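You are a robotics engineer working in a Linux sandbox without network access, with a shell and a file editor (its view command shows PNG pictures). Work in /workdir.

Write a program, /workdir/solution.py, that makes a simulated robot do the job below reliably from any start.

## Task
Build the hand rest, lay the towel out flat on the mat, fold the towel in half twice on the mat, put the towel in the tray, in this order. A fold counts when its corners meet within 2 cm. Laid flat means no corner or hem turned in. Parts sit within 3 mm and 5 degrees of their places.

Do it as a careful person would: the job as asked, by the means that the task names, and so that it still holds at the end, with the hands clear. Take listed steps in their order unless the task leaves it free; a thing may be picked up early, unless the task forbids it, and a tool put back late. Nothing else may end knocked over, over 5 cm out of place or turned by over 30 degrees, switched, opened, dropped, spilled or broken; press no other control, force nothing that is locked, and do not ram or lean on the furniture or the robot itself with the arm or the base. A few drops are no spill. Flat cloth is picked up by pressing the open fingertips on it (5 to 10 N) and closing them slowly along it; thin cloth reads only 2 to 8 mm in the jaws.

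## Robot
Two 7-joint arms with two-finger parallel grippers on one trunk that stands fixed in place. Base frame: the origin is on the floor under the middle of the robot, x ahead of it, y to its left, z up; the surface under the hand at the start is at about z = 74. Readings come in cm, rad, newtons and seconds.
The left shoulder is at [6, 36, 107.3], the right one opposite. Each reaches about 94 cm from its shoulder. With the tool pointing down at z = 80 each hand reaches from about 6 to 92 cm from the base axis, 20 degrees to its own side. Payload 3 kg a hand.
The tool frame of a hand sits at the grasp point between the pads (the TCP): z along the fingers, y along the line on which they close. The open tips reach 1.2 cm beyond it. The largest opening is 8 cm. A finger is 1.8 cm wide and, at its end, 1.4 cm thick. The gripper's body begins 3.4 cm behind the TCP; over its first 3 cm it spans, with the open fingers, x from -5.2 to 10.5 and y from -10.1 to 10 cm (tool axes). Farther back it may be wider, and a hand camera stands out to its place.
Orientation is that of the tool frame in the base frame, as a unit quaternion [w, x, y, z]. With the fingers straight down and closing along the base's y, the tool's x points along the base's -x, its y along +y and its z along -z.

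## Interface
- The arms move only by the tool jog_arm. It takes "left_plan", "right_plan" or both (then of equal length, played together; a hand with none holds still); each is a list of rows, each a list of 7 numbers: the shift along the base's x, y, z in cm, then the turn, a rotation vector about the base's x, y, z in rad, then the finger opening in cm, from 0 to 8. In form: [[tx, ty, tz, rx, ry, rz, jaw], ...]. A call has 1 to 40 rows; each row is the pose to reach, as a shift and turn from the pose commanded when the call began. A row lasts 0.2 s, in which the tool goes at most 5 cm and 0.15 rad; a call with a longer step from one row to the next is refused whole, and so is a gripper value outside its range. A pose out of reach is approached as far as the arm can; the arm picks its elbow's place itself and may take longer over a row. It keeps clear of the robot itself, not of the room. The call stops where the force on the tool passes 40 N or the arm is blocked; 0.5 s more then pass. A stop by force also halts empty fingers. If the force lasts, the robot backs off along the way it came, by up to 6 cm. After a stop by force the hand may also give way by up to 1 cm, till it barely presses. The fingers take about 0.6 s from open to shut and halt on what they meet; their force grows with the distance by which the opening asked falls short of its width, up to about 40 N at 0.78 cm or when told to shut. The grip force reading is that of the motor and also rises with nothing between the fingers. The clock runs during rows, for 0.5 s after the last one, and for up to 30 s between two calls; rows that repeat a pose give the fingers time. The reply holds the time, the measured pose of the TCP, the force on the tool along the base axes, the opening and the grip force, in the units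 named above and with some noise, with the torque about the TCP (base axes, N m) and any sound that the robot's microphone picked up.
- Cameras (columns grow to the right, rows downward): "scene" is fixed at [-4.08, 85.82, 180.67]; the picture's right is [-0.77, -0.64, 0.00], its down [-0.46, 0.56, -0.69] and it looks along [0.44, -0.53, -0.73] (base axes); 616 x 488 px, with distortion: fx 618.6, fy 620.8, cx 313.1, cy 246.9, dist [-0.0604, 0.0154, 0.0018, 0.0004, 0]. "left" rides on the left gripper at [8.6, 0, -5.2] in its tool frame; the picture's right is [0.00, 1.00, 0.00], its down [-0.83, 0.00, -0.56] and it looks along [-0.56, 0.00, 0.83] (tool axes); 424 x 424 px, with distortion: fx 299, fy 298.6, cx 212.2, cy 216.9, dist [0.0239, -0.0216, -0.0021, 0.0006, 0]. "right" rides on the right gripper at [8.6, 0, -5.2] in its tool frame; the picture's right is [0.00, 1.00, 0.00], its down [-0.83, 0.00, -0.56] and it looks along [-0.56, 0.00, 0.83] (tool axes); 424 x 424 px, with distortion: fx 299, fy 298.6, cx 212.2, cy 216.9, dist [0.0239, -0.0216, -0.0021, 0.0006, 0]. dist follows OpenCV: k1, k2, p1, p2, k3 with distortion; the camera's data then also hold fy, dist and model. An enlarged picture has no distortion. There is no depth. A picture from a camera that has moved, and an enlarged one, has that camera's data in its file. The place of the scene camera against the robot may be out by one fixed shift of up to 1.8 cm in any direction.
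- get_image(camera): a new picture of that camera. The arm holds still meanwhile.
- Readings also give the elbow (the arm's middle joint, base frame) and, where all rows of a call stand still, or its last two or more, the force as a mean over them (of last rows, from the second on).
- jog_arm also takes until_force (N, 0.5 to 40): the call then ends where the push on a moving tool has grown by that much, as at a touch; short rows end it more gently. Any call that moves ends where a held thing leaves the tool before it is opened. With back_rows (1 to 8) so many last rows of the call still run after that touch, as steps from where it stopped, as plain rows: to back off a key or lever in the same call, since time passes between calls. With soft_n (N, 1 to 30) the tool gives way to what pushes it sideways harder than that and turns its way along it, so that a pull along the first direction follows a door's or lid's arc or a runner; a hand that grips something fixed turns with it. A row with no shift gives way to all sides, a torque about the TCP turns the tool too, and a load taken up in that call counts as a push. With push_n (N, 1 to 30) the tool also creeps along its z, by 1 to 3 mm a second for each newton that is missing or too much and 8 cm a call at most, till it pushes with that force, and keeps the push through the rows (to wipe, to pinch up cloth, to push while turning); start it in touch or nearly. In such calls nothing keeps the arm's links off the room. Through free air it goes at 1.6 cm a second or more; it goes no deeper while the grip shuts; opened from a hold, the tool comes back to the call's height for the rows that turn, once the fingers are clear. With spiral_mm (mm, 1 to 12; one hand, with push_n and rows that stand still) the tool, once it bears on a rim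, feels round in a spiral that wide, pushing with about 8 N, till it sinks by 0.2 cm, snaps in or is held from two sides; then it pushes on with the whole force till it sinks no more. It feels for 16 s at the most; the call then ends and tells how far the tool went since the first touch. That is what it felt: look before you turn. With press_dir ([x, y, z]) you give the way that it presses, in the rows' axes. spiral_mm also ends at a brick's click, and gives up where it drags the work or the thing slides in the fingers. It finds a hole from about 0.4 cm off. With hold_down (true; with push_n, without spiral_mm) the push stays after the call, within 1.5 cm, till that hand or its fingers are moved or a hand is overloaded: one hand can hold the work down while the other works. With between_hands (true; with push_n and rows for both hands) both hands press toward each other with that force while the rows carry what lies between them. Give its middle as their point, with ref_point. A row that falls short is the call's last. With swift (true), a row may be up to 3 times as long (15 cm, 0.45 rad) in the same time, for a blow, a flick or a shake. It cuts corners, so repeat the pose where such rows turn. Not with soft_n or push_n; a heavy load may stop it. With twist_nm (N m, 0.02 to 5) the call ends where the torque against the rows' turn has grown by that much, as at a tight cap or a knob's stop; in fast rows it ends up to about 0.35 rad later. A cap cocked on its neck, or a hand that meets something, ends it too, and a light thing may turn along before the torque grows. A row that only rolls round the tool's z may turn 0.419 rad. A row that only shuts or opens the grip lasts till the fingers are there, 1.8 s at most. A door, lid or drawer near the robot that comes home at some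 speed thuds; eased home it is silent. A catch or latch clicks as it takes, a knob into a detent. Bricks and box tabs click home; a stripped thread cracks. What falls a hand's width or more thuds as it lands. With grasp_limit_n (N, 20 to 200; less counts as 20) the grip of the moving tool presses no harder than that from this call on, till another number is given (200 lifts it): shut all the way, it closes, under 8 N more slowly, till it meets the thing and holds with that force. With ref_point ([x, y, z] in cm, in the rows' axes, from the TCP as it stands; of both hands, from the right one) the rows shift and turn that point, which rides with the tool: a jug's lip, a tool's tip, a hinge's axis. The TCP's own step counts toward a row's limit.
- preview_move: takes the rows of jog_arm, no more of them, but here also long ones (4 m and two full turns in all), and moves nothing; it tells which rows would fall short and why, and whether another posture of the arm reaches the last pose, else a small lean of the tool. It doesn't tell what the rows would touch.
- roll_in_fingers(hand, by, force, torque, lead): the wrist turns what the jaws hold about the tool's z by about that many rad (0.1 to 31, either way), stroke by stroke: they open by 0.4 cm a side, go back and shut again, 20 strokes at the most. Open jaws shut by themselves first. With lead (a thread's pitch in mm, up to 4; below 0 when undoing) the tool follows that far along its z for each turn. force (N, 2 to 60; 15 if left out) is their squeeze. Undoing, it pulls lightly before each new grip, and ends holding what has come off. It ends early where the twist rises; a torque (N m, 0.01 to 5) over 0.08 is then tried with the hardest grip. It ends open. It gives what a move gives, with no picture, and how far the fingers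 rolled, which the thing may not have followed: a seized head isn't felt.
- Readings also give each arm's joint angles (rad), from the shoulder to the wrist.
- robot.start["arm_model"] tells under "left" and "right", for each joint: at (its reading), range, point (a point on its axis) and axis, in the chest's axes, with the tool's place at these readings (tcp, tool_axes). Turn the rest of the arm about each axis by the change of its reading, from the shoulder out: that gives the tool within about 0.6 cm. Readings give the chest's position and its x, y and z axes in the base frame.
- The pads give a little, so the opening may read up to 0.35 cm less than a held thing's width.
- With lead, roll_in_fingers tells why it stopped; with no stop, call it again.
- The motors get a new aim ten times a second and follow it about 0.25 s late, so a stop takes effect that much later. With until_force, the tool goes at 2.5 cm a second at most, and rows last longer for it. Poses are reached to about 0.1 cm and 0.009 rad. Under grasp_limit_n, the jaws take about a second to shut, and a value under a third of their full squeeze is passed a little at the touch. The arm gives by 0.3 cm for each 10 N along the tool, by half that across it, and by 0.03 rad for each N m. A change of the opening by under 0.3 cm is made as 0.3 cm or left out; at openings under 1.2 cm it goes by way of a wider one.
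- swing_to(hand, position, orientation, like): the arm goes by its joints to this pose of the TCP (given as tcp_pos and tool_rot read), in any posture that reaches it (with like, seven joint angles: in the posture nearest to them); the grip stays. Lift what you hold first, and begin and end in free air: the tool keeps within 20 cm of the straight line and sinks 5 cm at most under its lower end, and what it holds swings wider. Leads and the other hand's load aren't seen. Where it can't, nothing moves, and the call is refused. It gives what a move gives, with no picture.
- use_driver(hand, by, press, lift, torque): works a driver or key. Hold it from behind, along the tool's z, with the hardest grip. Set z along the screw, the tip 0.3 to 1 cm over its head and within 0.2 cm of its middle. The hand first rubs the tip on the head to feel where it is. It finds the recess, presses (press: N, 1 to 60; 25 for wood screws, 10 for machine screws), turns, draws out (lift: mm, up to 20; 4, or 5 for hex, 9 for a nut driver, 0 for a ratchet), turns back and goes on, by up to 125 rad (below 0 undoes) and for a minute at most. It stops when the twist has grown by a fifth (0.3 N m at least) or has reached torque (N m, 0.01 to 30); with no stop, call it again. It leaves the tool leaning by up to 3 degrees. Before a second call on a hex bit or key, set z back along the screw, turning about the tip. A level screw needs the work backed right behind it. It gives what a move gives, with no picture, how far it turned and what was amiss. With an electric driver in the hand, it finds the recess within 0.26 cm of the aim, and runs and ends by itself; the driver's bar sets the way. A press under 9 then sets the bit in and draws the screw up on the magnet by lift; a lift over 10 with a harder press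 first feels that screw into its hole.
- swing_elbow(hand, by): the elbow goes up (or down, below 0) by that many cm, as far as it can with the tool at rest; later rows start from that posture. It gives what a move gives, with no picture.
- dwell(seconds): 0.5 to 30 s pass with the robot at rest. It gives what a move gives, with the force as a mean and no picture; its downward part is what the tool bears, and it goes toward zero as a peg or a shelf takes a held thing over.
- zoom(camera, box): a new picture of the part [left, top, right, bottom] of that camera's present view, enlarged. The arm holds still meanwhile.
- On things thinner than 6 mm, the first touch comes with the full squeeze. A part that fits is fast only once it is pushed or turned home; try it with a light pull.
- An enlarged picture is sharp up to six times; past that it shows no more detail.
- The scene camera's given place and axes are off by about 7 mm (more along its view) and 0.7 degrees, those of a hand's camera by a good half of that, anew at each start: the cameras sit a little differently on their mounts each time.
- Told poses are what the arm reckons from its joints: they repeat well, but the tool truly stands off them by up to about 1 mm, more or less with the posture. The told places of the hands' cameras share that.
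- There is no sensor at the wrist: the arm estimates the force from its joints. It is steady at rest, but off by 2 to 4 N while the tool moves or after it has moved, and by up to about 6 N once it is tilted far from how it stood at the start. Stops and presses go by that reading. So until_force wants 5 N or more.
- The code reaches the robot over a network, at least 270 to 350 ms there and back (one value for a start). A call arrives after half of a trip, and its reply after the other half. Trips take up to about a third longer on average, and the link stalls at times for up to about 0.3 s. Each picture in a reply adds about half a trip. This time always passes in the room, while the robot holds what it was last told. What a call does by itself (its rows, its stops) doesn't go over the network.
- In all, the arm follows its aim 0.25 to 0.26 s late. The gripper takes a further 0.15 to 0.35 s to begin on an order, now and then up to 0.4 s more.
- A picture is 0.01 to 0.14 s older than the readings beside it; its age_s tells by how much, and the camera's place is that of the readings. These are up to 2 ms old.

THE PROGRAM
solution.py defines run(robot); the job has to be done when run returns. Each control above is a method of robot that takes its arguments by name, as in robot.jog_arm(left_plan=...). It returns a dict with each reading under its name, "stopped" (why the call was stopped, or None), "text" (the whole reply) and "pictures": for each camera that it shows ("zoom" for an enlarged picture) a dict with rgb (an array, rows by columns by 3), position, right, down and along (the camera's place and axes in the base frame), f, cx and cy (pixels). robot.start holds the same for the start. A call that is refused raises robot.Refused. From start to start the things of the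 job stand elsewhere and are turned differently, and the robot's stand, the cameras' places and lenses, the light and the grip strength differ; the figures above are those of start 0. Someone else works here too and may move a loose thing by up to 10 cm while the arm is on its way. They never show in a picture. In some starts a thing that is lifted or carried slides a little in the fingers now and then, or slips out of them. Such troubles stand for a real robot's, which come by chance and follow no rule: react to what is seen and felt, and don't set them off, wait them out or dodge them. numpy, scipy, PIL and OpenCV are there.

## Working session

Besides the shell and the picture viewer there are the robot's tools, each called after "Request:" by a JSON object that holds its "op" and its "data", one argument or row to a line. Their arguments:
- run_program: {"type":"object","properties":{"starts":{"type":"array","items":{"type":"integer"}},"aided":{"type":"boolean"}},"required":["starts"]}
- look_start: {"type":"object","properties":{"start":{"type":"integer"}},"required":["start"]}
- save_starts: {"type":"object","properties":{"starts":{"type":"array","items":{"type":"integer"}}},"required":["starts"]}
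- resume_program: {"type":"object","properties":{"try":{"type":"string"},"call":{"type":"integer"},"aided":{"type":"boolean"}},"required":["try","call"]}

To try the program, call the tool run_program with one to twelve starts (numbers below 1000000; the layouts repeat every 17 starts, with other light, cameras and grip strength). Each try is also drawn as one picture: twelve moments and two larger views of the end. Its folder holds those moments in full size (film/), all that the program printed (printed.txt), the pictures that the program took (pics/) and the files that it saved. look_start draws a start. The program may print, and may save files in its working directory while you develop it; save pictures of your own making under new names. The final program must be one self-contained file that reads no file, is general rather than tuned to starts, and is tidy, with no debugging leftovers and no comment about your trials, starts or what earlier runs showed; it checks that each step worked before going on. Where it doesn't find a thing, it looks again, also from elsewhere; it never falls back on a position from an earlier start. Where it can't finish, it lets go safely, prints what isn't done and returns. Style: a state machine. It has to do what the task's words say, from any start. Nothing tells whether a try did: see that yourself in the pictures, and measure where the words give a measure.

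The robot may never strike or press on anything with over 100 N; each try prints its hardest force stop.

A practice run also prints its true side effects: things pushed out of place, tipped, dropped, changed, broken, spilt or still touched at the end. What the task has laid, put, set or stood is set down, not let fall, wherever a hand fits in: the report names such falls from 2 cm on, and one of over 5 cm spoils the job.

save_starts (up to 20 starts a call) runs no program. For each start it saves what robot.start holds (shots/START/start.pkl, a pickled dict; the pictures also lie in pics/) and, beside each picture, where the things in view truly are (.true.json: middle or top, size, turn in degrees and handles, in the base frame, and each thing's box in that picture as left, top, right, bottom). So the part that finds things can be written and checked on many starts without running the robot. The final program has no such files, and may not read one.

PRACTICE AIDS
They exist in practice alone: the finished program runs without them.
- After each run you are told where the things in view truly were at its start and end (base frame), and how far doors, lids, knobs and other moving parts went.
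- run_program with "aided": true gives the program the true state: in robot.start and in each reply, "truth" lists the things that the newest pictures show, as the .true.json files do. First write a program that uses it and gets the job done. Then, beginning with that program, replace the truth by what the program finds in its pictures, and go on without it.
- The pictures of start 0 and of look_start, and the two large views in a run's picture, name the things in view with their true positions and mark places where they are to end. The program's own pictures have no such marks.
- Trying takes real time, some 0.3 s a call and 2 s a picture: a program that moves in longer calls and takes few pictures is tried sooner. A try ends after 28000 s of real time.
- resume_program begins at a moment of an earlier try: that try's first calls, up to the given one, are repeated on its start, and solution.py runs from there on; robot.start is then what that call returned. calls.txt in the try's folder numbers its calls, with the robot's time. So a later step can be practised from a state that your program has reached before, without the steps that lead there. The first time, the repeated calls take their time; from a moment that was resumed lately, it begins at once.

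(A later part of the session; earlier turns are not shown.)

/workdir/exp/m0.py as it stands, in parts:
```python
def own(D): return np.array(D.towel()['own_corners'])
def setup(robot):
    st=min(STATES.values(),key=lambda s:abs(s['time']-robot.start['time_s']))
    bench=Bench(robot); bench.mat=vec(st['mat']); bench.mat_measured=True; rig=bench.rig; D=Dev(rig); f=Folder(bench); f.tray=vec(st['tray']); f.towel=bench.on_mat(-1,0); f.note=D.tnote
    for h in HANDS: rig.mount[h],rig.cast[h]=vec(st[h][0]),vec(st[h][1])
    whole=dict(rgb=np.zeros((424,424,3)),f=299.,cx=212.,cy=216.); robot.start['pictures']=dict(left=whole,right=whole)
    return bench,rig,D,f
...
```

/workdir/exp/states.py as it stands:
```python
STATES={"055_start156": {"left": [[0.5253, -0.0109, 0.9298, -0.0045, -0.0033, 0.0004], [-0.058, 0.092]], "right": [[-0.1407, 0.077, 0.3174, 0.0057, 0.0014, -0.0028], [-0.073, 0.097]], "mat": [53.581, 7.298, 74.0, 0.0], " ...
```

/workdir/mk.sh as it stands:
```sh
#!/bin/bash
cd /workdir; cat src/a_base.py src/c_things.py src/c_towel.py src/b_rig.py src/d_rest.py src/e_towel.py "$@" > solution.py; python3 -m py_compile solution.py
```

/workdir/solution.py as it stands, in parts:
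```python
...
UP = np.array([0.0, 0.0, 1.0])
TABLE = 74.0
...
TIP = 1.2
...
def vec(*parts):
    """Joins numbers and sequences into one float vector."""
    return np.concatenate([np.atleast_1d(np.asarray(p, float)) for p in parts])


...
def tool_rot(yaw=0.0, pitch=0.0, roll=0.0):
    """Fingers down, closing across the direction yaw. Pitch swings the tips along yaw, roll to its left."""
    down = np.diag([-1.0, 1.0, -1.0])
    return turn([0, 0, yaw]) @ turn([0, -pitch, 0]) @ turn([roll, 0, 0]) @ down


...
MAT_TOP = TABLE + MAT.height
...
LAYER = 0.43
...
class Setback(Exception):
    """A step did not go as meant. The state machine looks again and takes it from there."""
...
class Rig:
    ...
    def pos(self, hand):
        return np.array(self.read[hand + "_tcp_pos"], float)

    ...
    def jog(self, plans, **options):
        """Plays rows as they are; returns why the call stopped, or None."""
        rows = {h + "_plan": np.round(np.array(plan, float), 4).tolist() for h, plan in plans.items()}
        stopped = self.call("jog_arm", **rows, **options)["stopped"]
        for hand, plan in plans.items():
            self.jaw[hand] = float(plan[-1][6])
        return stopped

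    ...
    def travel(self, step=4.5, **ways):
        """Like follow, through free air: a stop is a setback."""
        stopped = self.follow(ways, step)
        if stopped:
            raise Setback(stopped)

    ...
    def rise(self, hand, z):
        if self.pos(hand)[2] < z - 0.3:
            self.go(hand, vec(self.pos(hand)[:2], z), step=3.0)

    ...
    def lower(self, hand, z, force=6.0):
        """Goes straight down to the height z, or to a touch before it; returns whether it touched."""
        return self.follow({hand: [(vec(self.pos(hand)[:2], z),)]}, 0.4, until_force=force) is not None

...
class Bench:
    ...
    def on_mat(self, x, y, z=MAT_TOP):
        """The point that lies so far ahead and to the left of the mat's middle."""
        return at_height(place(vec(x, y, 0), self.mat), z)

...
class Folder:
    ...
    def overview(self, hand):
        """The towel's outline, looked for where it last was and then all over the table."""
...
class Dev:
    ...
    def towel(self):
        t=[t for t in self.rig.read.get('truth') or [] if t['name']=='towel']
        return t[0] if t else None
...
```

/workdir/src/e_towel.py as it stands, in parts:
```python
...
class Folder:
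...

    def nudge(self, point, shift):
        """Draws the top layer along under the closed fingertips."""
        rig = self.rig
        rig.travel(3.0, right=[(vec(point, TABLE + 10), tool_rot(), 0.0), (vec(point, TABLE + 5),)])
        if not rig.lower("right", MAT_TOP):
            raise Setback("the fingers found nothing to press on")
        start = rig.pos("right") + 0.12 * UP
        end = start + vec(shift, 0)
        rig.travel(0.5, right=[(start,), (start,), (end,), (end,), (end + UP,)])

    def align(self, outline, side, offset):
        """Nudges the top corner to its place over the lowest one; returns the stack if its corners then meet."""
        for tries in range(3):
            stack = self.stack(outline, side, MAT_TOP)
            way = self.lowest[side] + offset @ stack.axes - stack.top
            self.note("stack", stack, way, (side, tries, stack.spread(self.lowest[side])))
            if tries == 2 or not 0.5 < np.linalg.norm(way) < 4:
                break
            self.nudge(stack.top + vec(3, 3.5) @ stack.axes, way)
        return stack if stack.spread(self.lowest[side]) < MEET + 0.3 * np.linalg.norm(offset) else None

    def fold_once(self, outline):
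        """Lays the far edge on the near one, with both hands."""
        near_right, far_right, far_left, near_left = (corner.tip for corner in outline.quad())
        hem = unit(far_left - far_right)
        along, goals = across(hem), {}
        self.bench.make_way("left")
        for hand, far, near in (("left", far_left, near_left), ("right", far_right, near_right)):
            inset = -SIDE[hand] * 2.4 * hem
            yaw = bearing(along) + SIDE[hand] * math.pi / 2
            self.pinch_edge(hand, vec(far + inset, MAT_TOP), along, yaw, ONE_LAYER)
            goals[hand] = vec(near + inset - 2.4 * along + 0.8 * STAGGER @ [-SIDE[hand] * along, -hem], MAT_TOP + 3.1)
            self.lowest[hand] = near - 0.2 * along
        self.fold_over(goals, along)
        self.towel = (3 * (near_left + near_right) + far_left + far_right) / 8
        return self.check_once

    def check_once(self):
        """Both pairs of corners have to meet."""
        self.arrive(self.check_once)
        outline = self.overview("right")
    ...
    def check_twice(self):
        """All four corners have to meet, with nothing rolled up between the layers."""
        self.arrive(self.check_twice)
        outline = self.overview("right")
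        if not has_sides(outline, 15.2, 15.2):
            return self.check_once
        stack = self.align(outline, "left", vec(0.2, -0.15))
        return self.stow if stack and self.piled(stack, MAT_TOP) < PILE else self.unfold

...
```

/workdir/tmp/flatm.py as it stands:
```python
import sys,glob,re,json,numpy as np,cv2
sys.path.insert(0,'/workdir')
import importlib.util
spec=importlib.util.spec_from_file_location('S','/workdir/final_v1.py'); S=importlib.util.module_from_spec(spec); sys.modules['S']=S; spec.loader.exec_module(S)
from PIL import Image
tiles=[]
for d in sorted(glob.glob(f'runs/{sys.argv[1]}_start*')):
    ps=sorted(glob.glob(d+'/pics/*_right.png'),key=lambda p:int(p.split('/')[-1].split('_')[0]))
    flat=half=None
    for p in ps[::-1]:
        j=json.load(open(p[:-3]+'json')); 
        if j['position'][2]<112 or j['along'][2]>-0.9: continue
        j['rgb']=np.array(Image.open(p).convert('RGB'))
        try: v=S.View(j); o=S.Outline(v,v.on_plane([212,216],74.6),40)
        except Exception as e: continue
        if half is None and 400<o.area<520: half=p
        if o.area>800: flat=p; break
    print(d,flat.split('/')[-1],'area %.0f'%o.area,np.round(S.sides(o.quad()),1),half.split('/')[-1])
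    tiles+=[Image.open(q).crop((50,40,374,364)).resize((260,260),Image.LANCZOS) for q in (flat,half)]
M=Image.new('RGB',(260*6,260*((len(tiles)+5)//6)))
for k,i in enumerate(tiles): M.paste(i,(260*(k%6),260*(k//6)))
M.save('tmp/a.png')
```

```bash
cd /workdir; sed -n 355,365p runs/055_start156/calls.txt; cat src/f_main.py; grep -n "def lower" -A14 src/b_rig.py; grep -n "def rise" -A10 src/b_rig.py; cat final.sh
```

```text
355 826.6 s jog_arm
356 828.5 s jog_arm
357 830.3 s jog_arm
358 832.9 s jog_arm
359 833.3 s zoom
360 837.4 s jog_arm
361 837.8 s get_image
362 840.1 s jog_arm
363 843.8 s jog_arm
364 844.2 s get_image
365 848.0 s jog_arm


# ---------------------------------------------------------------- the whole job

STEPS = ("build the hand rest", "lay the towel out flat", "fold it once", "fold it again", "put it in the tray")
# Besides a setback, what a picture that makes no sense may raise while it is measured.
MISHAPS = (Setback, ArithmeticError, LookupError, ValueError)


def work(job, state, limit):
    """Runs a job through so many states at the most; returns whether it is done. If not, the job lets go."""
    for _ in range(limit):
        try:
            state = state()
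        except MISHAPS as mishap:
            print(f"Looking again: {mishap}")
            state = job.recover
        if state is None:
            return True
    with suppress(*MISHAPS):
        job.recover()
    return False


def run(robot):
    bench = Bench(robot)
    builder, folder = Builder(bench), Folder(bench)
    if not work(builder, builder.begin, 80):
        undone = STEPS
    elif not work(folder, folder.begin, 200):
        undone = STEPS[1 + folder.steps_done():]
    else:
        undone = () if work(builder, builder.survey, 30) else STEPS[:1]
    for hand in HANDS if bench.mat_measured else ():
        with suppress(Setback):
            bench.park(hand)
    print(f"Not done: {', '.join(undone)}." if undone else "The job is done.")
174:    def lower(self, hand, z, force=6.0):
175-        """Goes straight down to the height z, or to a touch before it; returns whether it touched."""
176-        return self.follow({hand: [(vec(self.pos(hand)[:2], z),)]}, 0.4, until_force=force) is not None
177-
178-    def look(self, hand, around=None):
179-        """A picture of the hand's camera; enlarged to the given points, if any."""
180-        if around is None:
181-            return self.corrected(hand, self.call("get_image", camera=hand)["pictures"][hand])
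182-        whole = self.robot.start["pictures"][hand]
183-        size = whole["rgb"].shape[1]
184-        local = ((np.asarray(around, float) - self.pos(hand)) @ self.rot(hand) - CAMERA_AT) @ CAMERA_AXES
185-        pixels = local[:, :2] / np.maximum(local[:, 2:], 1.0) * whole["f"] + [whole["cx"], whole["cy"]]
186-        half = float(np.clip(np.ptp(pixels, axis=0).max() / 2, size / 10, size / 2))
187-        middle = np.clip((pixels.min(0) + pixels.max(0)) / 2, half, size - half)
188-        part = [int(round(v)) for v in vec(middle - half, middle + half)]
139:    def rise(self, hand, z):
140-        if self.pos(hand)[2] < z - 0.3:
141-            self.go(hand, vec(self.pos(hand)[:2], z), step=3.0)
142-
143-    def settle(self, hand, pos, rot):
144-        """Brings the tool to a pose as exactly as the arm can."""
145-        for _ in range(3):
146-            self.go(hand, pos, rot, step=3.0)
147-            if dist(self.pos(hand)[:2], pos[:2]) < 0.04:
148-                break
149-        self.expect(hand, pos, rot)
#!/bin/bash
cd /workdir; ./mk.sh src/f_main.py; python3 - <<'P'
import re
s=open('solution.py').read()
s=re.sub(r'\n    def note\(self, \*a\):\n        pass\n','',s)
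s=''.join(l for l in s.splitlines(True) if 'self.note(' not in l)
s=re.sub(r'\n{2,}(# -{60})',r'\n\n\n\1',s).rstrip()+'\n'
s=re.sub(r'        (\w+) = (.*)\n        return \1\n',r'        return \2\n',s)
open('solution.py','w').write(s)
for k,l in enumerate(s.splitlines(),1):
    if len(l)>120: print('long',k,len(l),l.strip()[:70])
P
python3 -m py_compile solution.py; python3 tmp/undef.py | grep -v "unused local"; wc -l solution.py; grep -nE "note|\bV\[|V\.get" solution.py
```

```bash
cd /workdir; cp -r src src_v4; python3 - <<'P'
p='src/e_towel.py'
s=open(p).read()
old=s[s.index('    def nudge(self, point, shift):'):s.index('    def align(self, outline, side, offset):')]
new='''    def touch(self, point):
        """Sets the closed fingertips down on the folded towel."""
        self.rig.travel(3.0, right=[(vec(point, TABLE + 10), tool_rot(), 0.0), (vec(point, TABLE + 5),)])
        if not self.rig.lower("right", MAT_TOP):
            raise Setback("the fingers found nothing to press on")

    def thickness(self, point):
        """How thick the folded towel feels at a point."""
        self.touch(point)
        self.rig.jog({"right": [np.zeros(7)] * 8}, push_n=6, press_dir=[0, 0, -1])
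        felt = self.rig.pos("right")[2] - TIP - MAT_TOP
        self.rig.rise("right", TABLE + 5)
        print("felt", round(felt, 2))
        return felt

    def even(self, stack):
        """Whether the towel feels as thick at its corners as in its middle, as it won't with a corner tucked in."""
        middle, corner = (stack.top + way @ stack.axes for way in (vec(7, 6), vec(2, 2.5)))
        return any(abs(self.thickness(middle) - self.thickness(corner)) < 0.4 * LAYER for _ in range(2))

    def nudge(self, point, shift):
        """Draws the top layer along under the closed fingertips."""
        self.touch(point)
        start = self.rig.pos("right") + 0.12 * UP
        end = start + vec(shift, 0)
        self.rig.travel(0.5, right=[(start,), (start,), (end,), (end,), (end + UP,)])

'''
s=s.replace(old,new)
s=s.replace('''        """All four corners have to meet, with nothing rolled up between the layers."""''','''        """All four corners have to meet, with nothing tucked in or rolled up between the layers."""''')
s=s.replace('''            return self.check_once
        stack = self.align(outline, "left", vec(0.2, -0.15))
''','''            return self.check_once
        if not self.even(self.stack(outline, "left", MAT_TOP)):
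            return self.unfold
        stack = self.align(outline, "left", vec(0.2, -0.15))
''')
open(p,'w').write(s)
P
./final.sh; diff final_v4.py solution.py
```

```text
unused globals {'run'}
unused methods set()
1783 solution.py
1611a1612,1631
>     def touch(self, point):
>         """Sets the closed fingertips down on the folded towel."""
>         self.rig.travel(3.0, right=[(vec(point, TABLE + 10), tool_rot(), 0.0), (vec(point, TABLE + 5),)])
>         if not self.rig.lower("right", MAT_TOP):
>             raise Setback("the fingers found nothing to press on")
> 
>     def thickness(self, point):
>         """How thick the folded towel feels at a point."""
>         self.touch(point)
>         self.rig.jog({"right": [np.zeros(7)] * 8}, push_n=6, press_dir=[0, 0, -1])
>         felt = self.rig.pos("right")[2] - TIP - MAT_TOP
>         self.rig.rise("right", TABLE + 5)
>         print("felt", round(felt, 2))
>         return felt
> 
>     def even(self, stack):
>         """Whether the towel feels as thick at its corners as in its middle, as it won't with a corner tucked in."""
>         middle, corner = (stack.top + way @ stack.axes for way in (vec(7, 6), vec(2, 2.5)))
>         return any(abs(self.thickness(middle) - self.thickness(corner)) < 0.4 * LAYER for _ in range(2))
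> 
1614,1618c1634,1635
<         rig = self.rig
<         rig.travel(3.0, right=[(vec(point, TABLE + 10), tool_rot(), 0.0), (vec(point, TABLE + 5),)])
<         if not rig.lower("right", MAT_TOP):
<             raise Setback("the fingers found nothing to press on")
<         start = rig.pos("right") + 0.12 * UP
---
>         self.touch(point)
>         start = self.rig.pos("right") + 0.12 * UP
1620c1637
<         rig.travel(0.5, right=[(start,), (start,), (end,), (end,), (end + UP,)])
---
>         self.rig.travel(0.5, right=[(start,), (start,), (end,), (end,), (end + UP,)])
1667c1684
<         """All four corners have to meet, with nothing rolled up between the layers."""
---
>         """All four corners have to meet, with nothing tucked in or rolled up between the layers."""
1671a1689,1690
>         if not self.even(self.stack(outline, "left", MAT_TOP)):
>             return self.unfold
```

```bash
cd /workdir; cp solution.py tmp/v5_dev.py; cat > exp/m3.py <<'P'
def run(robot):
    bench,rig,D,f=setup(robot); f.towel=bench.on_mat(-8,8); D.state='x'
    f.overview('right'); C=own(D); f.lowest['left']=C[np.argmin(C[:,2])][:2]
    state=f.check_twice
    for _ in range(60):
        D.state=getattr(state,'func',state).__name__; print(D.state,end=' ')
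        try: state=state()
        except Setback as e: print('setback',e); state=f.recover
        if state is None: break
P
./mk.sh exp/harness.py exp/states.py exp/m0.py exp/m3.py
```

```text
(no output)
```

Request:
{"op": "resume_program", "data": {
  "try": "055_start156",
  "call": 359,
  "aided": true
}}

```text
start 156: the program ran to its end; ended at 1431 s after 247 calls; force stops 0; side effects: none; picture: runs/059_start156/film.png
truly, at the start (base frame, cm): hand rest foot middle [66.9, 39.7, 75.4], turned 82.0 degrees; hand rest leg middle [38.4, 39.9, 77.1], turned -93.0 degrees; hand rest leg middle [36.8, 35.4, 77.1], turned -175.0 degrees; hand rest cradle middle [45.4, 37.9, 75.3], turned -96.0 degrees; hand rest cushion middle [56.2, 36.3, 75.5], turned -92.0 degrees; towel middle [66.9, -26.7, 76.4], its own corners [[60.0, -35.4, 74.3], [61.4, -26.7, 75.2], [66.8, -13.1, 74.9], [80.4, -33.0, 74.3]], 36% lying open; mat top [53.5, 7.4, 74.2], turned 90.0 degrees; tray top [50.4, -22.8, 74.4], turned -89.0 degrees; tray middle [50.4, -22.8, 75.1], turned -89.0 degrees; hand rest leaflet middle [91.6, 23.4, 87.3], turned -90.0 degrees
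truly, at the end (base frame, cm): hand rest foot middle [62.6, 45.5, 75.4], turned 18.0 degrees; hand rest leg middle [69.0, 47.6, 78.5], turned 163.0 degrees; hand rest leg middle [56.1, 43.3, 78.5], turned 123.0 degrees; hand rest cradle middle [62.6, 45.5, 81.7], turned -162.0 degrees; hand rest cushion middle [62.6, 45.6, 83.7], turned -162.0 degrees; towel middle [51.1, -22.2, 75.6], its own corners [[43.6, -15.6, 75.8], [43.9, -15.3, 75.3], [43.9, -15.6, 74.7], [43.8, -16.8, 77.4]], 26% lying open; mat top [53.5, 7.4, 74.2], turned 90.0 degrees; tray top [51.5, -21.9, 74.4], turned -88.0 degrees; tray middle [51.5, -21.9, 75.1], turned -88.0 degrees
truly, parts that move: light switch rocker turns from -7 (shut) to 7 (open) degrees: 7 at the start, 7 to 7 on the way, 7 at the end
check_twice felt 1.35
felt 1.59
felt 1.37
felt 1.57
unfold lift trail regrasp lift trail regrasp lift trail regrasp lay_triangle take_point lay_out look_over take_pair lay_out look_over fold_once check_once fold_twice check_twice felt 1.39
felt 1.43
stow check_stowed
```

```bash
cd /workdir; cp tmp/v5_dev.py solution.py
```

```text
(no output)
```

Request:
{"op": "run_program", "data": {
  "starts": [141,142,143,144,145,146,147,148,149,150,151,152]
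}}

```text
start 141: the program ran to its end; ended at 1214 s after 513 calls; force stops 2, the hardest at 40 N; side effects: none; picture: runs/060_start141/film.png
truly, at the start (base frame, cm): hand rest foot middle [64.3, 38.1, 75.4], turned 89.0 degrees; hand rest leg middle [40.8, 46.3, 77.1], turned -41.0 degrees; hand rest leg middle [34.9, 48.2, 77.1], turned 3.0 degrees; hand rest cradle middle [44.0, 31.7, 75.4], turned 111.0 degrees; hand rest cushion middle [55.1, 40.6, 75.5], turned -87.0 degrees; towel middle [74.0, -23.3, 75.8], its own corners [[65.6, -32.3, 77.4], [71.8, -21.5, 74.2], [67.5, -9.2, 74.6], [88.3, -25.0, 74.6]], 40% lying open; mat top [53.5, 7.4, 74.2], turned 90.0 degrees; tray top [49.7, -24.4, 74.4], turned -94.0 degrees; tray middle [49.7, -24.4, 75.1], turned -94.0 degrees
truly, at the end (base frame, cm): hand rest foot middle [62.3, 45.4, 75.4], turned 18.0 degrees; hand rest leg middle [55.9, 43.2, 78.5], turned -110.0 degrees; hand rest leg middle [68.8, 47.5, 78.5], turned -63.0 degrees; hand rest cradle middle [62.3, 45.4, 81.7], turned 19.0 degrees; hand rest cushion middle [62.2, 45.4, 83.7], turned -161.0 degrees; towel middle [49.5, -24.8, 75.7], its own corners [[43.3, -17.4, 74.7], [43.3, -17.9, 76.9], [43.1, -16.5, 75.8], [43.3, -16.8, 75.3]], 26% lying open; mat top [53.5, 7.4, 74.2], turned 90.0 degrees; tray top [49.7, -24.4, 74.4], turned -94.0 degrees
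truly, parts that move: light switch rocker turns from -7 (shut) to 7 (open) degrees: 7 at the start, 7 to 7 on the way, 7 at the end
felt 1.27
felt 1.31
The job is done.

start 142: the program ran to its end; ended at 899 s after 397 calls; force stops 0; side effects: none; picture: runs/060_start142/film.png
truly, at the start (base frame, cm): hand rest foot middle [61.8, 20.3, 75.4], turned -89.0 degrees; hand rest leg middle [37.5, 24.8, 77.1], turned 108.0 degrees; hand rest leg middle [40.5, 30.2, 77.1], turned 66.0 degrees; hand rest cradle middle [38.2, 9.5, 75.4], turned -86.0 degrees; hand rest cushion middle [52.6, 17.2, 75.5], turned 82.0 degrees; towel middle [72.7, -38.1, 76.0], its own corners [[64.7, -46.0, 75.2], [69.9, -35.7, 74.3], [66.3, -35.2, 74.6], [85.2, -36.5, 74.3]], 29% lying open; mat top [48.5, -12.6, 74.2], turned 90.0 degrees; tray top [47.4, -43.9, 74.4], turned -94.0 degrees; hand rest leaflet middle [82.2, 6.0, 87.3], turned -75.0 degrees; tray middle [47.4, -43.9, 75.1], turned -94.0 degrees
truly, at the end (base frame, cm): hand rest foot middle [57.3, 25.5, 75.4], turned -162.0 degrees; hand rest leg middle [63.7, 27.6, 78.5], turned 38.0 degrees; hand rest leg middle [50.8, 23.3, 78.5], turned -17.0 degrees; hand rest cradle middle [57.2, 25.5, 81.7], turned -161.0 degrees; hand rest cushion middle [57.2, 25.5, 83.7], turned 19.0 degrees; towel middle [47.4, -43.7, 75.7], its own corners [[40.9, -36.1, 76.0], [40.7, -37.2, 76.5], [41.0, -35.7, 75.0], [41.1, -36.2, 75.4]], 25% lying open; mat top [48.5, -12.6, 74.2], turned 90.0 degrees; tray top [47.4, -43.9, 74.4], turned -94.0 degrees; tray middle [47.4, -43.9, 75.1], turned -94.0 degrees
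felt 1.27
felt 1.39
The job is done.

start 143: the program ran to its end; ended at 1028 s after 472 calls; force stops 1, the hardest at 40 N; side effects: none; picture: runs/060_start143/film.png
truly, at the start (base frame, cm): hand rest foot middle [65.0, 22.9, 75.4], turned -90.0 degrees; hand rest leg middle [38.2, 21.7, 77.1], turned 93.0 degrees; hand rest leg middle [72.5, 13.1, 77.1], turned 106.0 degrees; hand rest cradle middle [47.1, 25.0, 75.3], turned -104.0 degrees; hand rest cushion middle [56.3, 23.1, 75.5], turned 89.0 degrees; towel middle [71.0, -41.3, 76.0], its own corners [[62.2, -46.8, 74.3], [69.4, -38.7, 74.2], [68.0, -26.6, 74.4], [84.1, -46.3, 74.5]], 37% lying open; mat top [53.5, -7.6, 74.2], turned 90.0 degrees; tray top [45.7, -39.0, 74.4], turned -92.0 degrees; tray middle [45.7, -39.0, 75.1], turned -92.0 degrees; hand rest leaflet middle [89.7, 11.1, 87.3], turned -85.0 degrees
truly, at the end (base frame, cm): hand rest foot middle [62.1, 30.5, 75.4], turned -161.0 degrees; hand rest leg middle [68.6, 32.7, 78.5], turned 17.0 degrees; hand rest leg middle [55.7, 28.3, 78.5], turned 84.0 degrees; hand rest cradle middle [62.1, 30.6, 81.7], turned -160.0 degrees; hand rest cushion middle [62.1, 30.6, 83.7], turned 20.0 degrees; towel middle [45.6, -38.8, 75.6], its own corners [[39.5, -30.9, 75.2], [38.7, -31.1, 75.6], [38.8, -32.1, 76.4], [39.3, -31.3, 74.7]], 26% lying open; mat top [53.5, -7.6, 74.2], turned 90.0 degrees; tray top [45.7, -39.0, 74.4], turned -92.0 degrees; tray middle [45.7, -39.0, 75.1], turned -92.0 degrees
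Looking again: stopped in row 11 (right hand): the held thing left the tool; the commanded pose is now the measured one
felt 1.34
felt 1.42
The job is done.

start 144: the program ran to its end; ended at 862 s after 402 calls; force stops 0; side effects: none; picture: runs/060_start144/film.png
truly, at the start (base frame, cm): hand rest foot middle [62.8, 21.6, 75.4], turned -95.0 degrees; hand rest leg middle [33.7, 13.6, 77.1], turned 62.0 degrees; hand rest leg middle [32.9, 29.4, 77.1], turned 78.0 degrees; hand rest cradle middle [40.6, 22.9, 75.3], turned -94.0 degrees; hand rest cushion middle [50.4, 21.3, 75.5], turned -99.0 degrees; towel middle [63.9, -34.4, 75.8], its own corners [[55.4, -47.8, 74.3], [61.5, -32.7, 74.2], [56.8, -19.7, 74.5], [77.2, -37.4, 74.3]], 45% lying open; mat top [48.5, -7.6, 74.2], turned 90.0 degrees; tray top [43.0, -40.1, 74.4], turned -92.0 degrees; hand rest leaflet middle [82.1, 5.1, 87.3], turned -96.0 degrees; tray middle [43.0, -40.1, 75.1], turned -92.0 degrees
truly, at the end (base frame, cm): hand rest foot middle [57.5, 30.2, 75.4], turned -162.0 degrees; hand rest leg middle [51.1, 28.1, 78.5], turned -4.0 degrees; hand rest leg middle [64.0, 32.4, 78.5], turned 13.0 degrees; hand rest cradle middle [57.5, 30.3, 81.7], turned -161.0 degrees; hand rest cushion middle [57.4, 30.3, 83.7], turned -161.0 degrees; towel middle [43.0, -39.6, 75.6], its own corners [[36.3, -32.9, 76.6], [36.4, -32.3, 74.8], [36.9, -32.0, 75.3], [35.9, -32.2, 75.5]], 27% lying open; mat top [48.5, -7.6, 74.2], turned 90.0 degrees; tray top [43.0, -40.1, 74.4], turned -92.0 degrees; tray middle [43.0, -40.1, 75.1], turned -92.0 degrees
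Looking again: stopped in row 4 (right hand): the held thing left the tool; the commanded pose is now the measured one
felt 1.31
felt 1.42
The job is done.

start 145: the program ran to its end; ended at 795 s after 352 calls; force stops 0; side effects: none; picture: runs/060_start145/film.png
truly, at the start (base frame, cm): hand rest foot middle [67.3, 24.2, 75.4], turned -95.0 degrees; hand rest leg middle [43.4, 28.9, 77.1], turned -60.0 degrees; hand rest leg middle [34.6, 22.6, 77.1], turned 171.0 degrees; hand rest cradle middle [39.1, 13.0, 75.4], turned 165.0 degrees; hand rest cushion middle [50.5, 27.3, 75.5], turned 85.0 degrees; towel middle [67.0, -33.9, 76.1], its own corners [[57.1, -39.8, 74.8], [66.2, -31.4, 74.2], [61.2, -27.8, 76.2], [79.7, -39.6, 74.8]], 32% lying open; mat top [48.5, -7.6, 74.2], turned 90.0 degrees; tray top [41.8, -38.0, 74.4], turned -90.0 degrees; hand rest leaflet middle [84.3, 12.9, 87.3], turned -86.0 degrees; tray middle [41.8, -38.0, 75.1], turned -90.0 degrees; light switch rocker middle [98.3, 20.0, 119.3], turned to 7.0 degrees (shut -7.0, open 7.0)
truly, at the end (base frame, cm): hand rest foot middle [57.7, 30.3, 75.4], turned -162.0 degrees; hand rest leg middle [64.2, 32.4, 78.5], turned -129.0 degrees; hand rest leg middle [51.3, 28.3, 78.5], turned 103.0 degrees; hand rest cradle middle [57.8, 30.3, 81.7], turned 17.0 degrees; hand rest cushion middle [57.9, 30.3, 83.7], turned 17.0 degrees; towel middle [41.7, -37.6, 75.7], its own corners [[34.9, -30.9, 74.8], [34.7, -30.4, 75.4], [34.5, -30.2, 76.0], [34.7, -31.5, 77.3]], 26% lying open; mat top [48.5, -7.6, 74.2], turned 90.0 degrees; tray top [41.8, -38.0, 74.4], turned -90.0 degrees; tray middle [41.8, -38.0, 75.1], turned -90.0 degrees
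truly, parts that move: light switch rocker turns from -7 (shut) to 7 (open) degrees: 7 at the start, 7 to 7 on the way, 7 at the end
felt 1.25
felt 1.34
The job is done.

start 146: the program ran to its end; ended at 1085 s after 485 calls; force stops 2, the hardest at 40 N; side effects: none; picture: runs/060_start146/film.png
truly, at the start (base frame, cm): hand rest foot middle [67.4, 39.6, 75.4], turned -73.0 degrees; hand rest leg middle [41.8, 46.3, 77.1], turned 5.0 degrees; hand rest leg middle [38.9, 28.4, 77.1], turned -50.0 degrees; hand rest cradle middle [48.0, 38.9, 75.3], turned -91.0 degrees; hand rest cushion middle [55.8, 40.1, 75.5], turned -97.0 degrees; towel middle [74.1, -24.8, 76.0], its own corners [[63.8, -29.9, 75.4], [73.2, -22.5, 74.3], [68.9, -19.1, 74.5], [77.4, -32.3, 77.0]], 27% lying open; mat top [53.5, 7.4, 74.2], turned 90.0 degrees; tray top [48.2, -23.5, 74.4], turned -89.0 degrees; tray middle [48.2, -23.5, 75.1], turned -89.0 degrees
truly, at the end (base frame, cm): hand rest foot middle [62.3, 45.4, 75.4], turned -161.0 degrees; hand rest leg middle [68.7, 47.6, 78.5], turned -79.0 degrees; hand rest leg middle [55.8, 43.2, 78.5], turned -134.0 degrees; hand rest cradle middle [62.2, 45.5, 81.7], turned -161.0 degrees; hand rest cushion middle [62.1, 45.5, 83.7], turned -161.0 degrees; towel middle [48.1, -23.0, 75.6], its own corners [[41.2, -15.9, 75.2], [40.7, -15.8, 75.8], [40.7, -17.0, 76.8], [41.2, -16.2, 74.7]], 26% lying open; mat top [53.5, 7.4, 74.2], turned 90.0 degrees; tray top [48.2, -23.5, 74.4], turned -89.0 degrees
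truly, parts that move: light switch rocker turns from -7 (shut) to 7 (open) degrees: 7 at the start, 7 to 7 on the way, 7 at the end
Looking again: the pinch did not take the corner
felt 1.33
felt 1.35
The job is done.

start 147: the program ran to its end; ended at 1196 s after 523 calls; force stops 0; side effects: none; picture: runs/060_start147/film.png
truly, at the start (base frame, cm): hand rest foot middle [67.3, 19.7, 75.5], turned -72.0 degrees; hand rest leg middle [64.0, 37.8, 77.1], turned 37.0 degrees; hand rest leg middle [38.4, 20.8, 77.1], turned 20.0 degrees; hand rest cradle middle [46.2, 27.9, 75.3], turned -89.0 degrees; hand rest cushion middle [53.2, 28.0, 75.5], turned -88.0 degrees; towel middle [70.5, -35.3, 76.2], its own corners [[66.9, -44.3, 74.3], [71.1, -31.7, 74.3], [63.2, -32.6, 75.6], [84.1, -31.7, 74.3]], 30% lying open; mat top [53.5, -2.6, 74.2], turned 90.0 degrees; tray top [46.5, -34.5, 74.4], turned -94.0 degrees; tray middle [46.5, -34.5, 75.1], turned -94.0 degrees; hand rest leaflet middle [90.9, 15.0, 87.3], turned -87.0 degrees
truly, at the end (base frame, cm): hand rest foot middle [62.4, 35.3, 75.4], turned -163.0 degrees; hand rest cradle middle [62.4, 35.3, 81.7], turned -162.0 degrees; hand rest cushion middle [62.3, 35.3, 83.7], turned -162.0 degrees; towel middle [46.4, -34.5, 75.7], its own corners [[40.2, -26.6, 74.7], [40.1, -27.0, 75.7], [40.0, -26.9, 76.3], [39.8, -28.1, 77.0]], 25% lying open; mat top [53.5, -2.6, 74.2], turned 90.0 degrees; tray top [46.5, -34.5, 74.4], turned -94.0 degrees; tray middle [46.5, -34.5, 75.1], turned -94.0 degrees
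Looking again: the cradle has been moved
Looking again: the pinch did not take the corner
felt 1.35
felt 1.44
The job is done.

start 148: the program ran to its end; ended at 2337 s after 1002 calls; force stops 0; side effects: none; picture: runs/060_start148/film.png
truly, at the start (base frame, cm): hand rest foot middle [65.4, 28.1, 75.4], turned -69.0 degrees; hand rest leg middle [36.9, 27.8, 77.1], turned -88.0 degrees; hand rest leg middle [39.8, 37.0, 77.1], turned -105.0 degrees; hand rest cradle middle [45.8, 29.1, 75.3], turned -89.0 degrees; hand rest cushion middle [53.2, 26.1, 75.5], turned 88.0 degrees; towel middle [77.5, -33.3, 76.3], its own corners [[72.1, -42.0, 74.3], [80.5, -30.4, 74.3], [68.9, -24.7, 74.3], [90.0, -36.3, 74.3]], 31% lying open; mat top [53.5, -2.6, 74.2], turned 90.0 degrees; tray top [45.2, -33.8, 74.4], turned -92.0 degrees; tray middle [45.2, -33.8, 75.1], turned -92.0 degrees; hand rest leaflet middle [91.1, 5.4, 87.3], turned -93.0 degrees
truly, at the end (base frame, cm): hand rest foot middle [62.4, 35.5, 75.4], turned -162.0 degrees; hand rest leg middle [68.9, 37.7, 78.5], turned 176.0 degrees; hand rest leg middle [55.9, 33.4, 78.5], turned 153.0 degrees; hand rest cradle middle [62.4, 35.6, 81.7], turned -162.0 degrees; hand rest cushion middle [62.5, 35.6, 83.7], turned 18.0 degrees; towel middle [45.4, -33.0, 75.6], its own corners [[38.4, -26.1, 74.7], [39.3, -25.0, 75.2], [39.1, -24.8, 75.7], [38.9, -26.2, 76.9]], 27% lying open; mat top [53.5, -2.6, 74.2], turned 90.0 degrees; tray top [45.2, -33.8, 74.4], turned -92.0 degrees; tray middle [45.2, -33.8, 75.1], turned -92.0 degrees
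Looking again: the cushion has been moved
Looking again: stopped in row 8 (left hand): the held thing left the tool; the commanded pose is now the measured one
Looking again: the cradle does not go into its place
felt 1.41
felt 1.42
Looking again: stopped in row 6 (right hand): the held thing left the tool; the commanded pose is now the measured one
felt 1.31
felt 1.57
felt 1.33
felt 1.59
felt 1.26
felt 1.33
The job is done.

start 149: the program ran to its end; ended at 918 s after 404 calls; force stops 2, the hardest at 40 N; side effects: none; picture: runs/060_start149/film.png
truly, at the start (base frame, cm): hand rest foot middle [68.5, 30.2, 75.5], turned -115.0 degrees; hand rest leg middle [38.6, 43.9, 77.1], turned -77.0 degrees; hand rest leg middle [34.6, 35.2, 77.1], turned 10.0 degrees; hand rest cradle middle [46.2, 36.9, 75.3], turned -87.0 degrees; hand rest cushion middle [55.8, 39.5, 75.5], turned -95.0 degrees; towel middle [73.1, -22.7, 76.2], its own corners [[66.7, -32.9, 74.4], [71.8, -22.6, 74.3], [66.2, -18.0, 76.2], [84.4, -28.2, 74.3]], 30% lying open; mat top [53.5, 7.4, 74.2], turned 90.0 degrees; tray top [48.6, -23.9, 74.4], turned -82.0 degrees; tray middle [48.6, -23.9, 75.1], turned -82.0 degrees
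truly, at the end (base frame, cm): hand rest foot middle [62.6, 44.9, 75.4], turned -165.0 degrees; hand rest leg middle [69.2, 46.6, 78.5], turned -127.0 degrees; hand rest leg middle [56.0, 43.2, 78.5], turned -43.0 degrees; hand rest cradle middle [62.6, 44.9, 81.7], turned -165.0 degrees; hand rest cushion middle [62.6, 44.9, 83.7], turned -165.0 degrees; towel middle [48.3, -23.8, 75.7], its own corners [[40.2, -18.3, 74.7], [40.2, -17.7, 75.7], [39.9, -18.4, 76.2], [40.3, -19.0, 77.2]], 26% lying open; mat top [53.5, 7.4, 74.2], turned 90.0 degrees; tray top [48.6, -23.9, 74.4], turned -82.0 degrees
felt 1.28
felt 1.4
The job is done.

start 150: the program ran to its end; ended at 1532 s after 673 calls; force stops 0; side effects: none; picture: runs/060_start150/film.png
truly, at the start (base frame, cm): hand rest foot middle [65.0, 38.8, 75.4], turned -96.0 degrees; hand rest leg middle [36.7, 30.8, 77.1], turned -120.0 degrees; hand rest leg middle [38.2, 41.3, 77.1], turned 100.0 degrees; hand rest cradle middle [45.7, 39.0, 75.3], turned -91.0 degrees; hand rest cushion middle [54.7, 38.5, 75.5], turned -83.0 degrees; towel middle [73.6, -16.5, 76.3], its own corners [[68.1, -25.5, 74.3], [74.7, -14.6, 74.3], [67.5, -2.7, 76.5], [87.3, -14.3, 74.3]], 35% lying open; mat top [53.5, 7.4, 74.2], turned 90.0 degrees; tray top [50.5, -24.0, 74.4], turned -90.0 degrees; tray middle [50.5, -24.0, 75.1], turned -90.0 degrees
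truly, at the end (base frame, cm): hand rest foot middle [62.7, 45.3, 75.4], turned -161.0 degrees; hand rest leg middle [56.2, 43.1, 78.5], turned 178.0 degrees; hand rest leg middle [69.1, 47.5, 78.5], turned 36.0 degrees; hand rest cradle middle [62.7, 45.3, 81.7], turned -161.0 degrees; hand rest cushion middle [62.8, 45.2, 83.7], turned -161.0 degrees; towel middle [50.1, -23.9, 75.6], its own corners [[42.9, -18.0, 77.1], [42.6, -17.6, 76.8], [42.7, -17.1, 75.6], [42.3, -17.4, 74.7]], 26% lying open; mat top [53.5, 7.4, 74.2], turned 90.0 degrees; tray top [50.5, -24.0, 74.4], turned -90.0 degrees
truly, parts that move: light switch rocker turns from -7 (shut) to 7 (open) degrees: 7 at the start, 7 to 7 on the way, 7 at the end
felt 1.25
felt 1.37
felt 1.31
felt 1.37
The job is done.

start 151: the program ran to its end; ended at 1023 s after 448 calls; force stops 2, the hardest at 40 N; side effects: none; picture: runs/060_start151/film.png
truly, at the start (base frame, cm): hand rest foot middle [67.9, 23.3, 75.4], turned 106.0 degrees; hand rest leg middle [38.9, 15.8, 77.1], turned -156.0 degrees; hand rest leg middle [36.8, 31.6, 77.1], turned 30.0 degrees; hand rest cradle middle [46.3, 23.4, 75.3], turned -90.0 degrees; hand rest cushion middle [55.6, 25.1, 75.5], turned -96.0 degrees; towel middle [76.0, -32.7, 76.0], its own corners [[67.4, -39.7, 74.7], [75.1, -30.2, 74.2], [70.7, -28.0, 76.7], [87.9, -38.6, 74.6]], 32% lying open; mat top [53.5, -7.6, 74.2], turned 90.0 degrees; tray top [48.1, -38.3, 74.4], turned -95.0 degrees; tray middle [48.1, -38.3, 75.1], turned -95.0 degrees
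truly, at the end (base frame, cm): hand rest foot middle [62.2, 30.3, 75.4], turned 18.0 degrees; hand rest leg middle [55.7, 28.2, 78.5], turned 119.0 degrees; hand rest leg middle [68.6, 32.5, 78.5], turned -55.0 degrees; hand rest cradle middle [62.1, 30.3, 81.7], turned -161.0 degrees; hand rest cushion middle [62.0, 30.3, 83.7], turned -161.0 degrees; towel middle [47.9, -38.0, 75.7], its own corners [[41.0, -31.2, 76.5], [41.0, -30.2, 75.9], [41.4, -30.3, 75.2], [41.4, -30.8, 74.7]], 26% lying open; mat top [53.5, -7.6, 74.2], turned 90.0 degrees; tray top [48.1, -38.3, 74.4], turned -95.0 degrees; tray middle [48.1, -38.3, 75.1], turned -95.0 degrees
Looking again: the cradle has been moved
Looking again: stopped in row 14 (left hand): the held thing left the tool; the commanded pose is now the measured one
felt 1.41
felt 1.43
The job is done.

start 152: the program ran to its end; ended at 891 s after 398 calls; force stops 0; side effects: none; picture: runs/060_start152/film.png
truly, at the start (base frame, cm): hand rest foot middle [64.5, 29.4, 75.4], turned -96.0 degrees; hand rest leg middle [38.1, 37.1, 77.1], turned 139.0 degrees; hand rest leg middle [37.5, 21.2, 77.1], turned -6.0 degrees; hand rest cradle middle [46.2, 27.9, 75.3], turned -89.0 degrees; hand rest cushion middle [53.8, 30.1, 75.5], turned -89.0 degrees; towel middle [72.3, -34.1, 75.9], its own corners [[63.5, -42.5, 75.8], [69.9, -32.1, 74.3], [64.6, -22.2, 75.2], [88.2, -36.8, 74.5]], 40% lying open; tray middle [46.3, -34.0, 75.1], turned -91.0 degrees
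truly, at the end (base frame, cm): hand rest foot middle [62.9, 35.2, 75.4], turned -161.0 degrees; hand rest leg middle [69.3, 37.4, 78.5], turned 79.0 degrees; hand rest leg middle [56.4, 32.9, 78.5], turned -64.0 degrees; hand rest cradle middle [62.8, 35.2, 81.7], turned -161.0 degrees; hand rest cushion middle [62.7, 35.3, 83.7], turned -161.0 degrees; towel middle [46.0, -33.9, 75.6], its own corners [[39.4, -26.4, 75.2], [39.0, -26.5, 75.7], [39.1, -27.7, 76.8], [39.5, -26.8, 74.7]], 26% lying open; mat top [53.5, -2.6, 74.2], turned 90.0 degrees; tray top [46.3, -34.0, 74.4], turned -91.0 degrees; tray middle [46.3, -34.0, 75.1], turned -91.0 degrees
Looking again: stopped in row 11 (left hand): the held thing left the tool; the commanded pose is now the measured one
felt 1.39
felt 1.37
The job is done.
```

```bash
cd /workdir; ls runs/060_start141 runs/060_start141/film; awk '{$1="";$2="";print}' runs/060_start141/calls.txt | sort | uniq -c; python3 tmp/flatm.py 060; grep -n "def jog" -A32 src/b_rig.py
```

```text
runs/060_start141:
calls.txt
film
film.png
pics
printed.txt
solution.py

runs/060_start141/film:
00_0s.png
01_33s.png
02_75s.png
03_124s.png
04_186s.png
05_269s.png
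06_417s.png
07_590s.png
08_775s.png
09_913s.png
10_1066s.png
11_1214s.png
    100   s get_image
    387   s jog_arm
      9   s swing_to
     17   s zoom
runs/060_start141 469_right.png area 888 [29.4 29.2 29.4 28.9] 502_right.png
runs/060_start142 327_right.png area 887 [29.4 28.8 29.1 29.8] 371_right.png
runs/060_start143 415_right.png area 882 [29.2 29.3 29.2 28.9] 451_right.png
runs/060_start144 341_right.png area 889 [29.6 29.3 29.5 29.8] 386_right.png
runs/060_start145 304_right.png area 870 [29.1 28.7 29.  29. ] 334_right.png
runs/060_start146 416_right.png area 877 [28.9 28.7 29.2 29.3] 459_right.png
runs/060_start147 470_right.png area 873 [28.9 29.3 29.  28.9] 507_right.png
runs/060_start148 948_right.png area 881 [29.5 29.  29.6 29.5] 1000_right.png
runs/060_start149 348_right.png area 881 [29.2 29.2 29.3 29. ] 391_right.png
runs/060_start150 624_right.png area 883 [29.5 28.9 28.9 29. ] 666_right.png
runs/060_start151 390_right.png area 881 [29.3 29.  29.2 28.9] 428_right.png
runs/060_start152 347_right.png area 909 [29.6 30.  29.7 29.5] 383_right.png
100:    def jog(self, plans, **options):
101-        """Plays rows as they are; returns why the call stopped, or None."""
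102-        rows = {h + "_plan": np.round(np.array(plan, float), 4).tolist() for h, plan in plans.items()}
103-        stopped = self.call("jog_arm", **rows, **options)["stopped"]
104-        for hand, plan in plans.items():
105-            self.jaw[hand] = float(plan[-1][6])
106-        return stopped
107-
108-    def follow(self, ways, step=4.5, **options):
109-        """Takes each hand through its (position, rotation, opening) stations; None keeps a value."""
110-        track = [np.array([vec(self.pos(h), split_rot(h, self.rot(h)), self.jaw[h]) for h in ways])]
111-        for stations in zip_longest(*ways.values(), fillvalue=()):
112-            track.append(track[-1].copy())
113-            for hand, row, station in zip(ways, track[-1], stations):
114-                pos, rot, jaw = (*station, None, None, None)[:3]
115-                row[:3] = row[:3] if pos is None else pos
116-                row[3:7] = row[3:7] if rot is None else split_rot(hand, rot)
117-                row[7] = row[7] if jaw is None else jaw
118-        track = subdivided(track, step)
119-        track = subdivided(track[:1] + [np.array([*map(eased, ways, rows)]) for rows in track[1:]], step)
120-        for first in range(0, len(track) - 1, 40):
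121-            plans = {}
122-            for hand, (base, *rows) in zip(ways, np.swapaxes(track[first:first + 41], 0, 1)):
123-                plans[hand] = [vec(row[:3] - base[:3], rotvec(join_rot(row[3:7]) @ join_rot(base[3:7]).T), row[7])
124-                               for row in rows]
125-            stopped = self.jog(plans, **options)
126-            if stopped:
127-                return stopped
128-        return None
129-
130-    def travel(self, step=4.5, **ways):
131-        """Like follow, through free air: a stop is a setback."""
132-        stopped = self.follow(ways, step)
```

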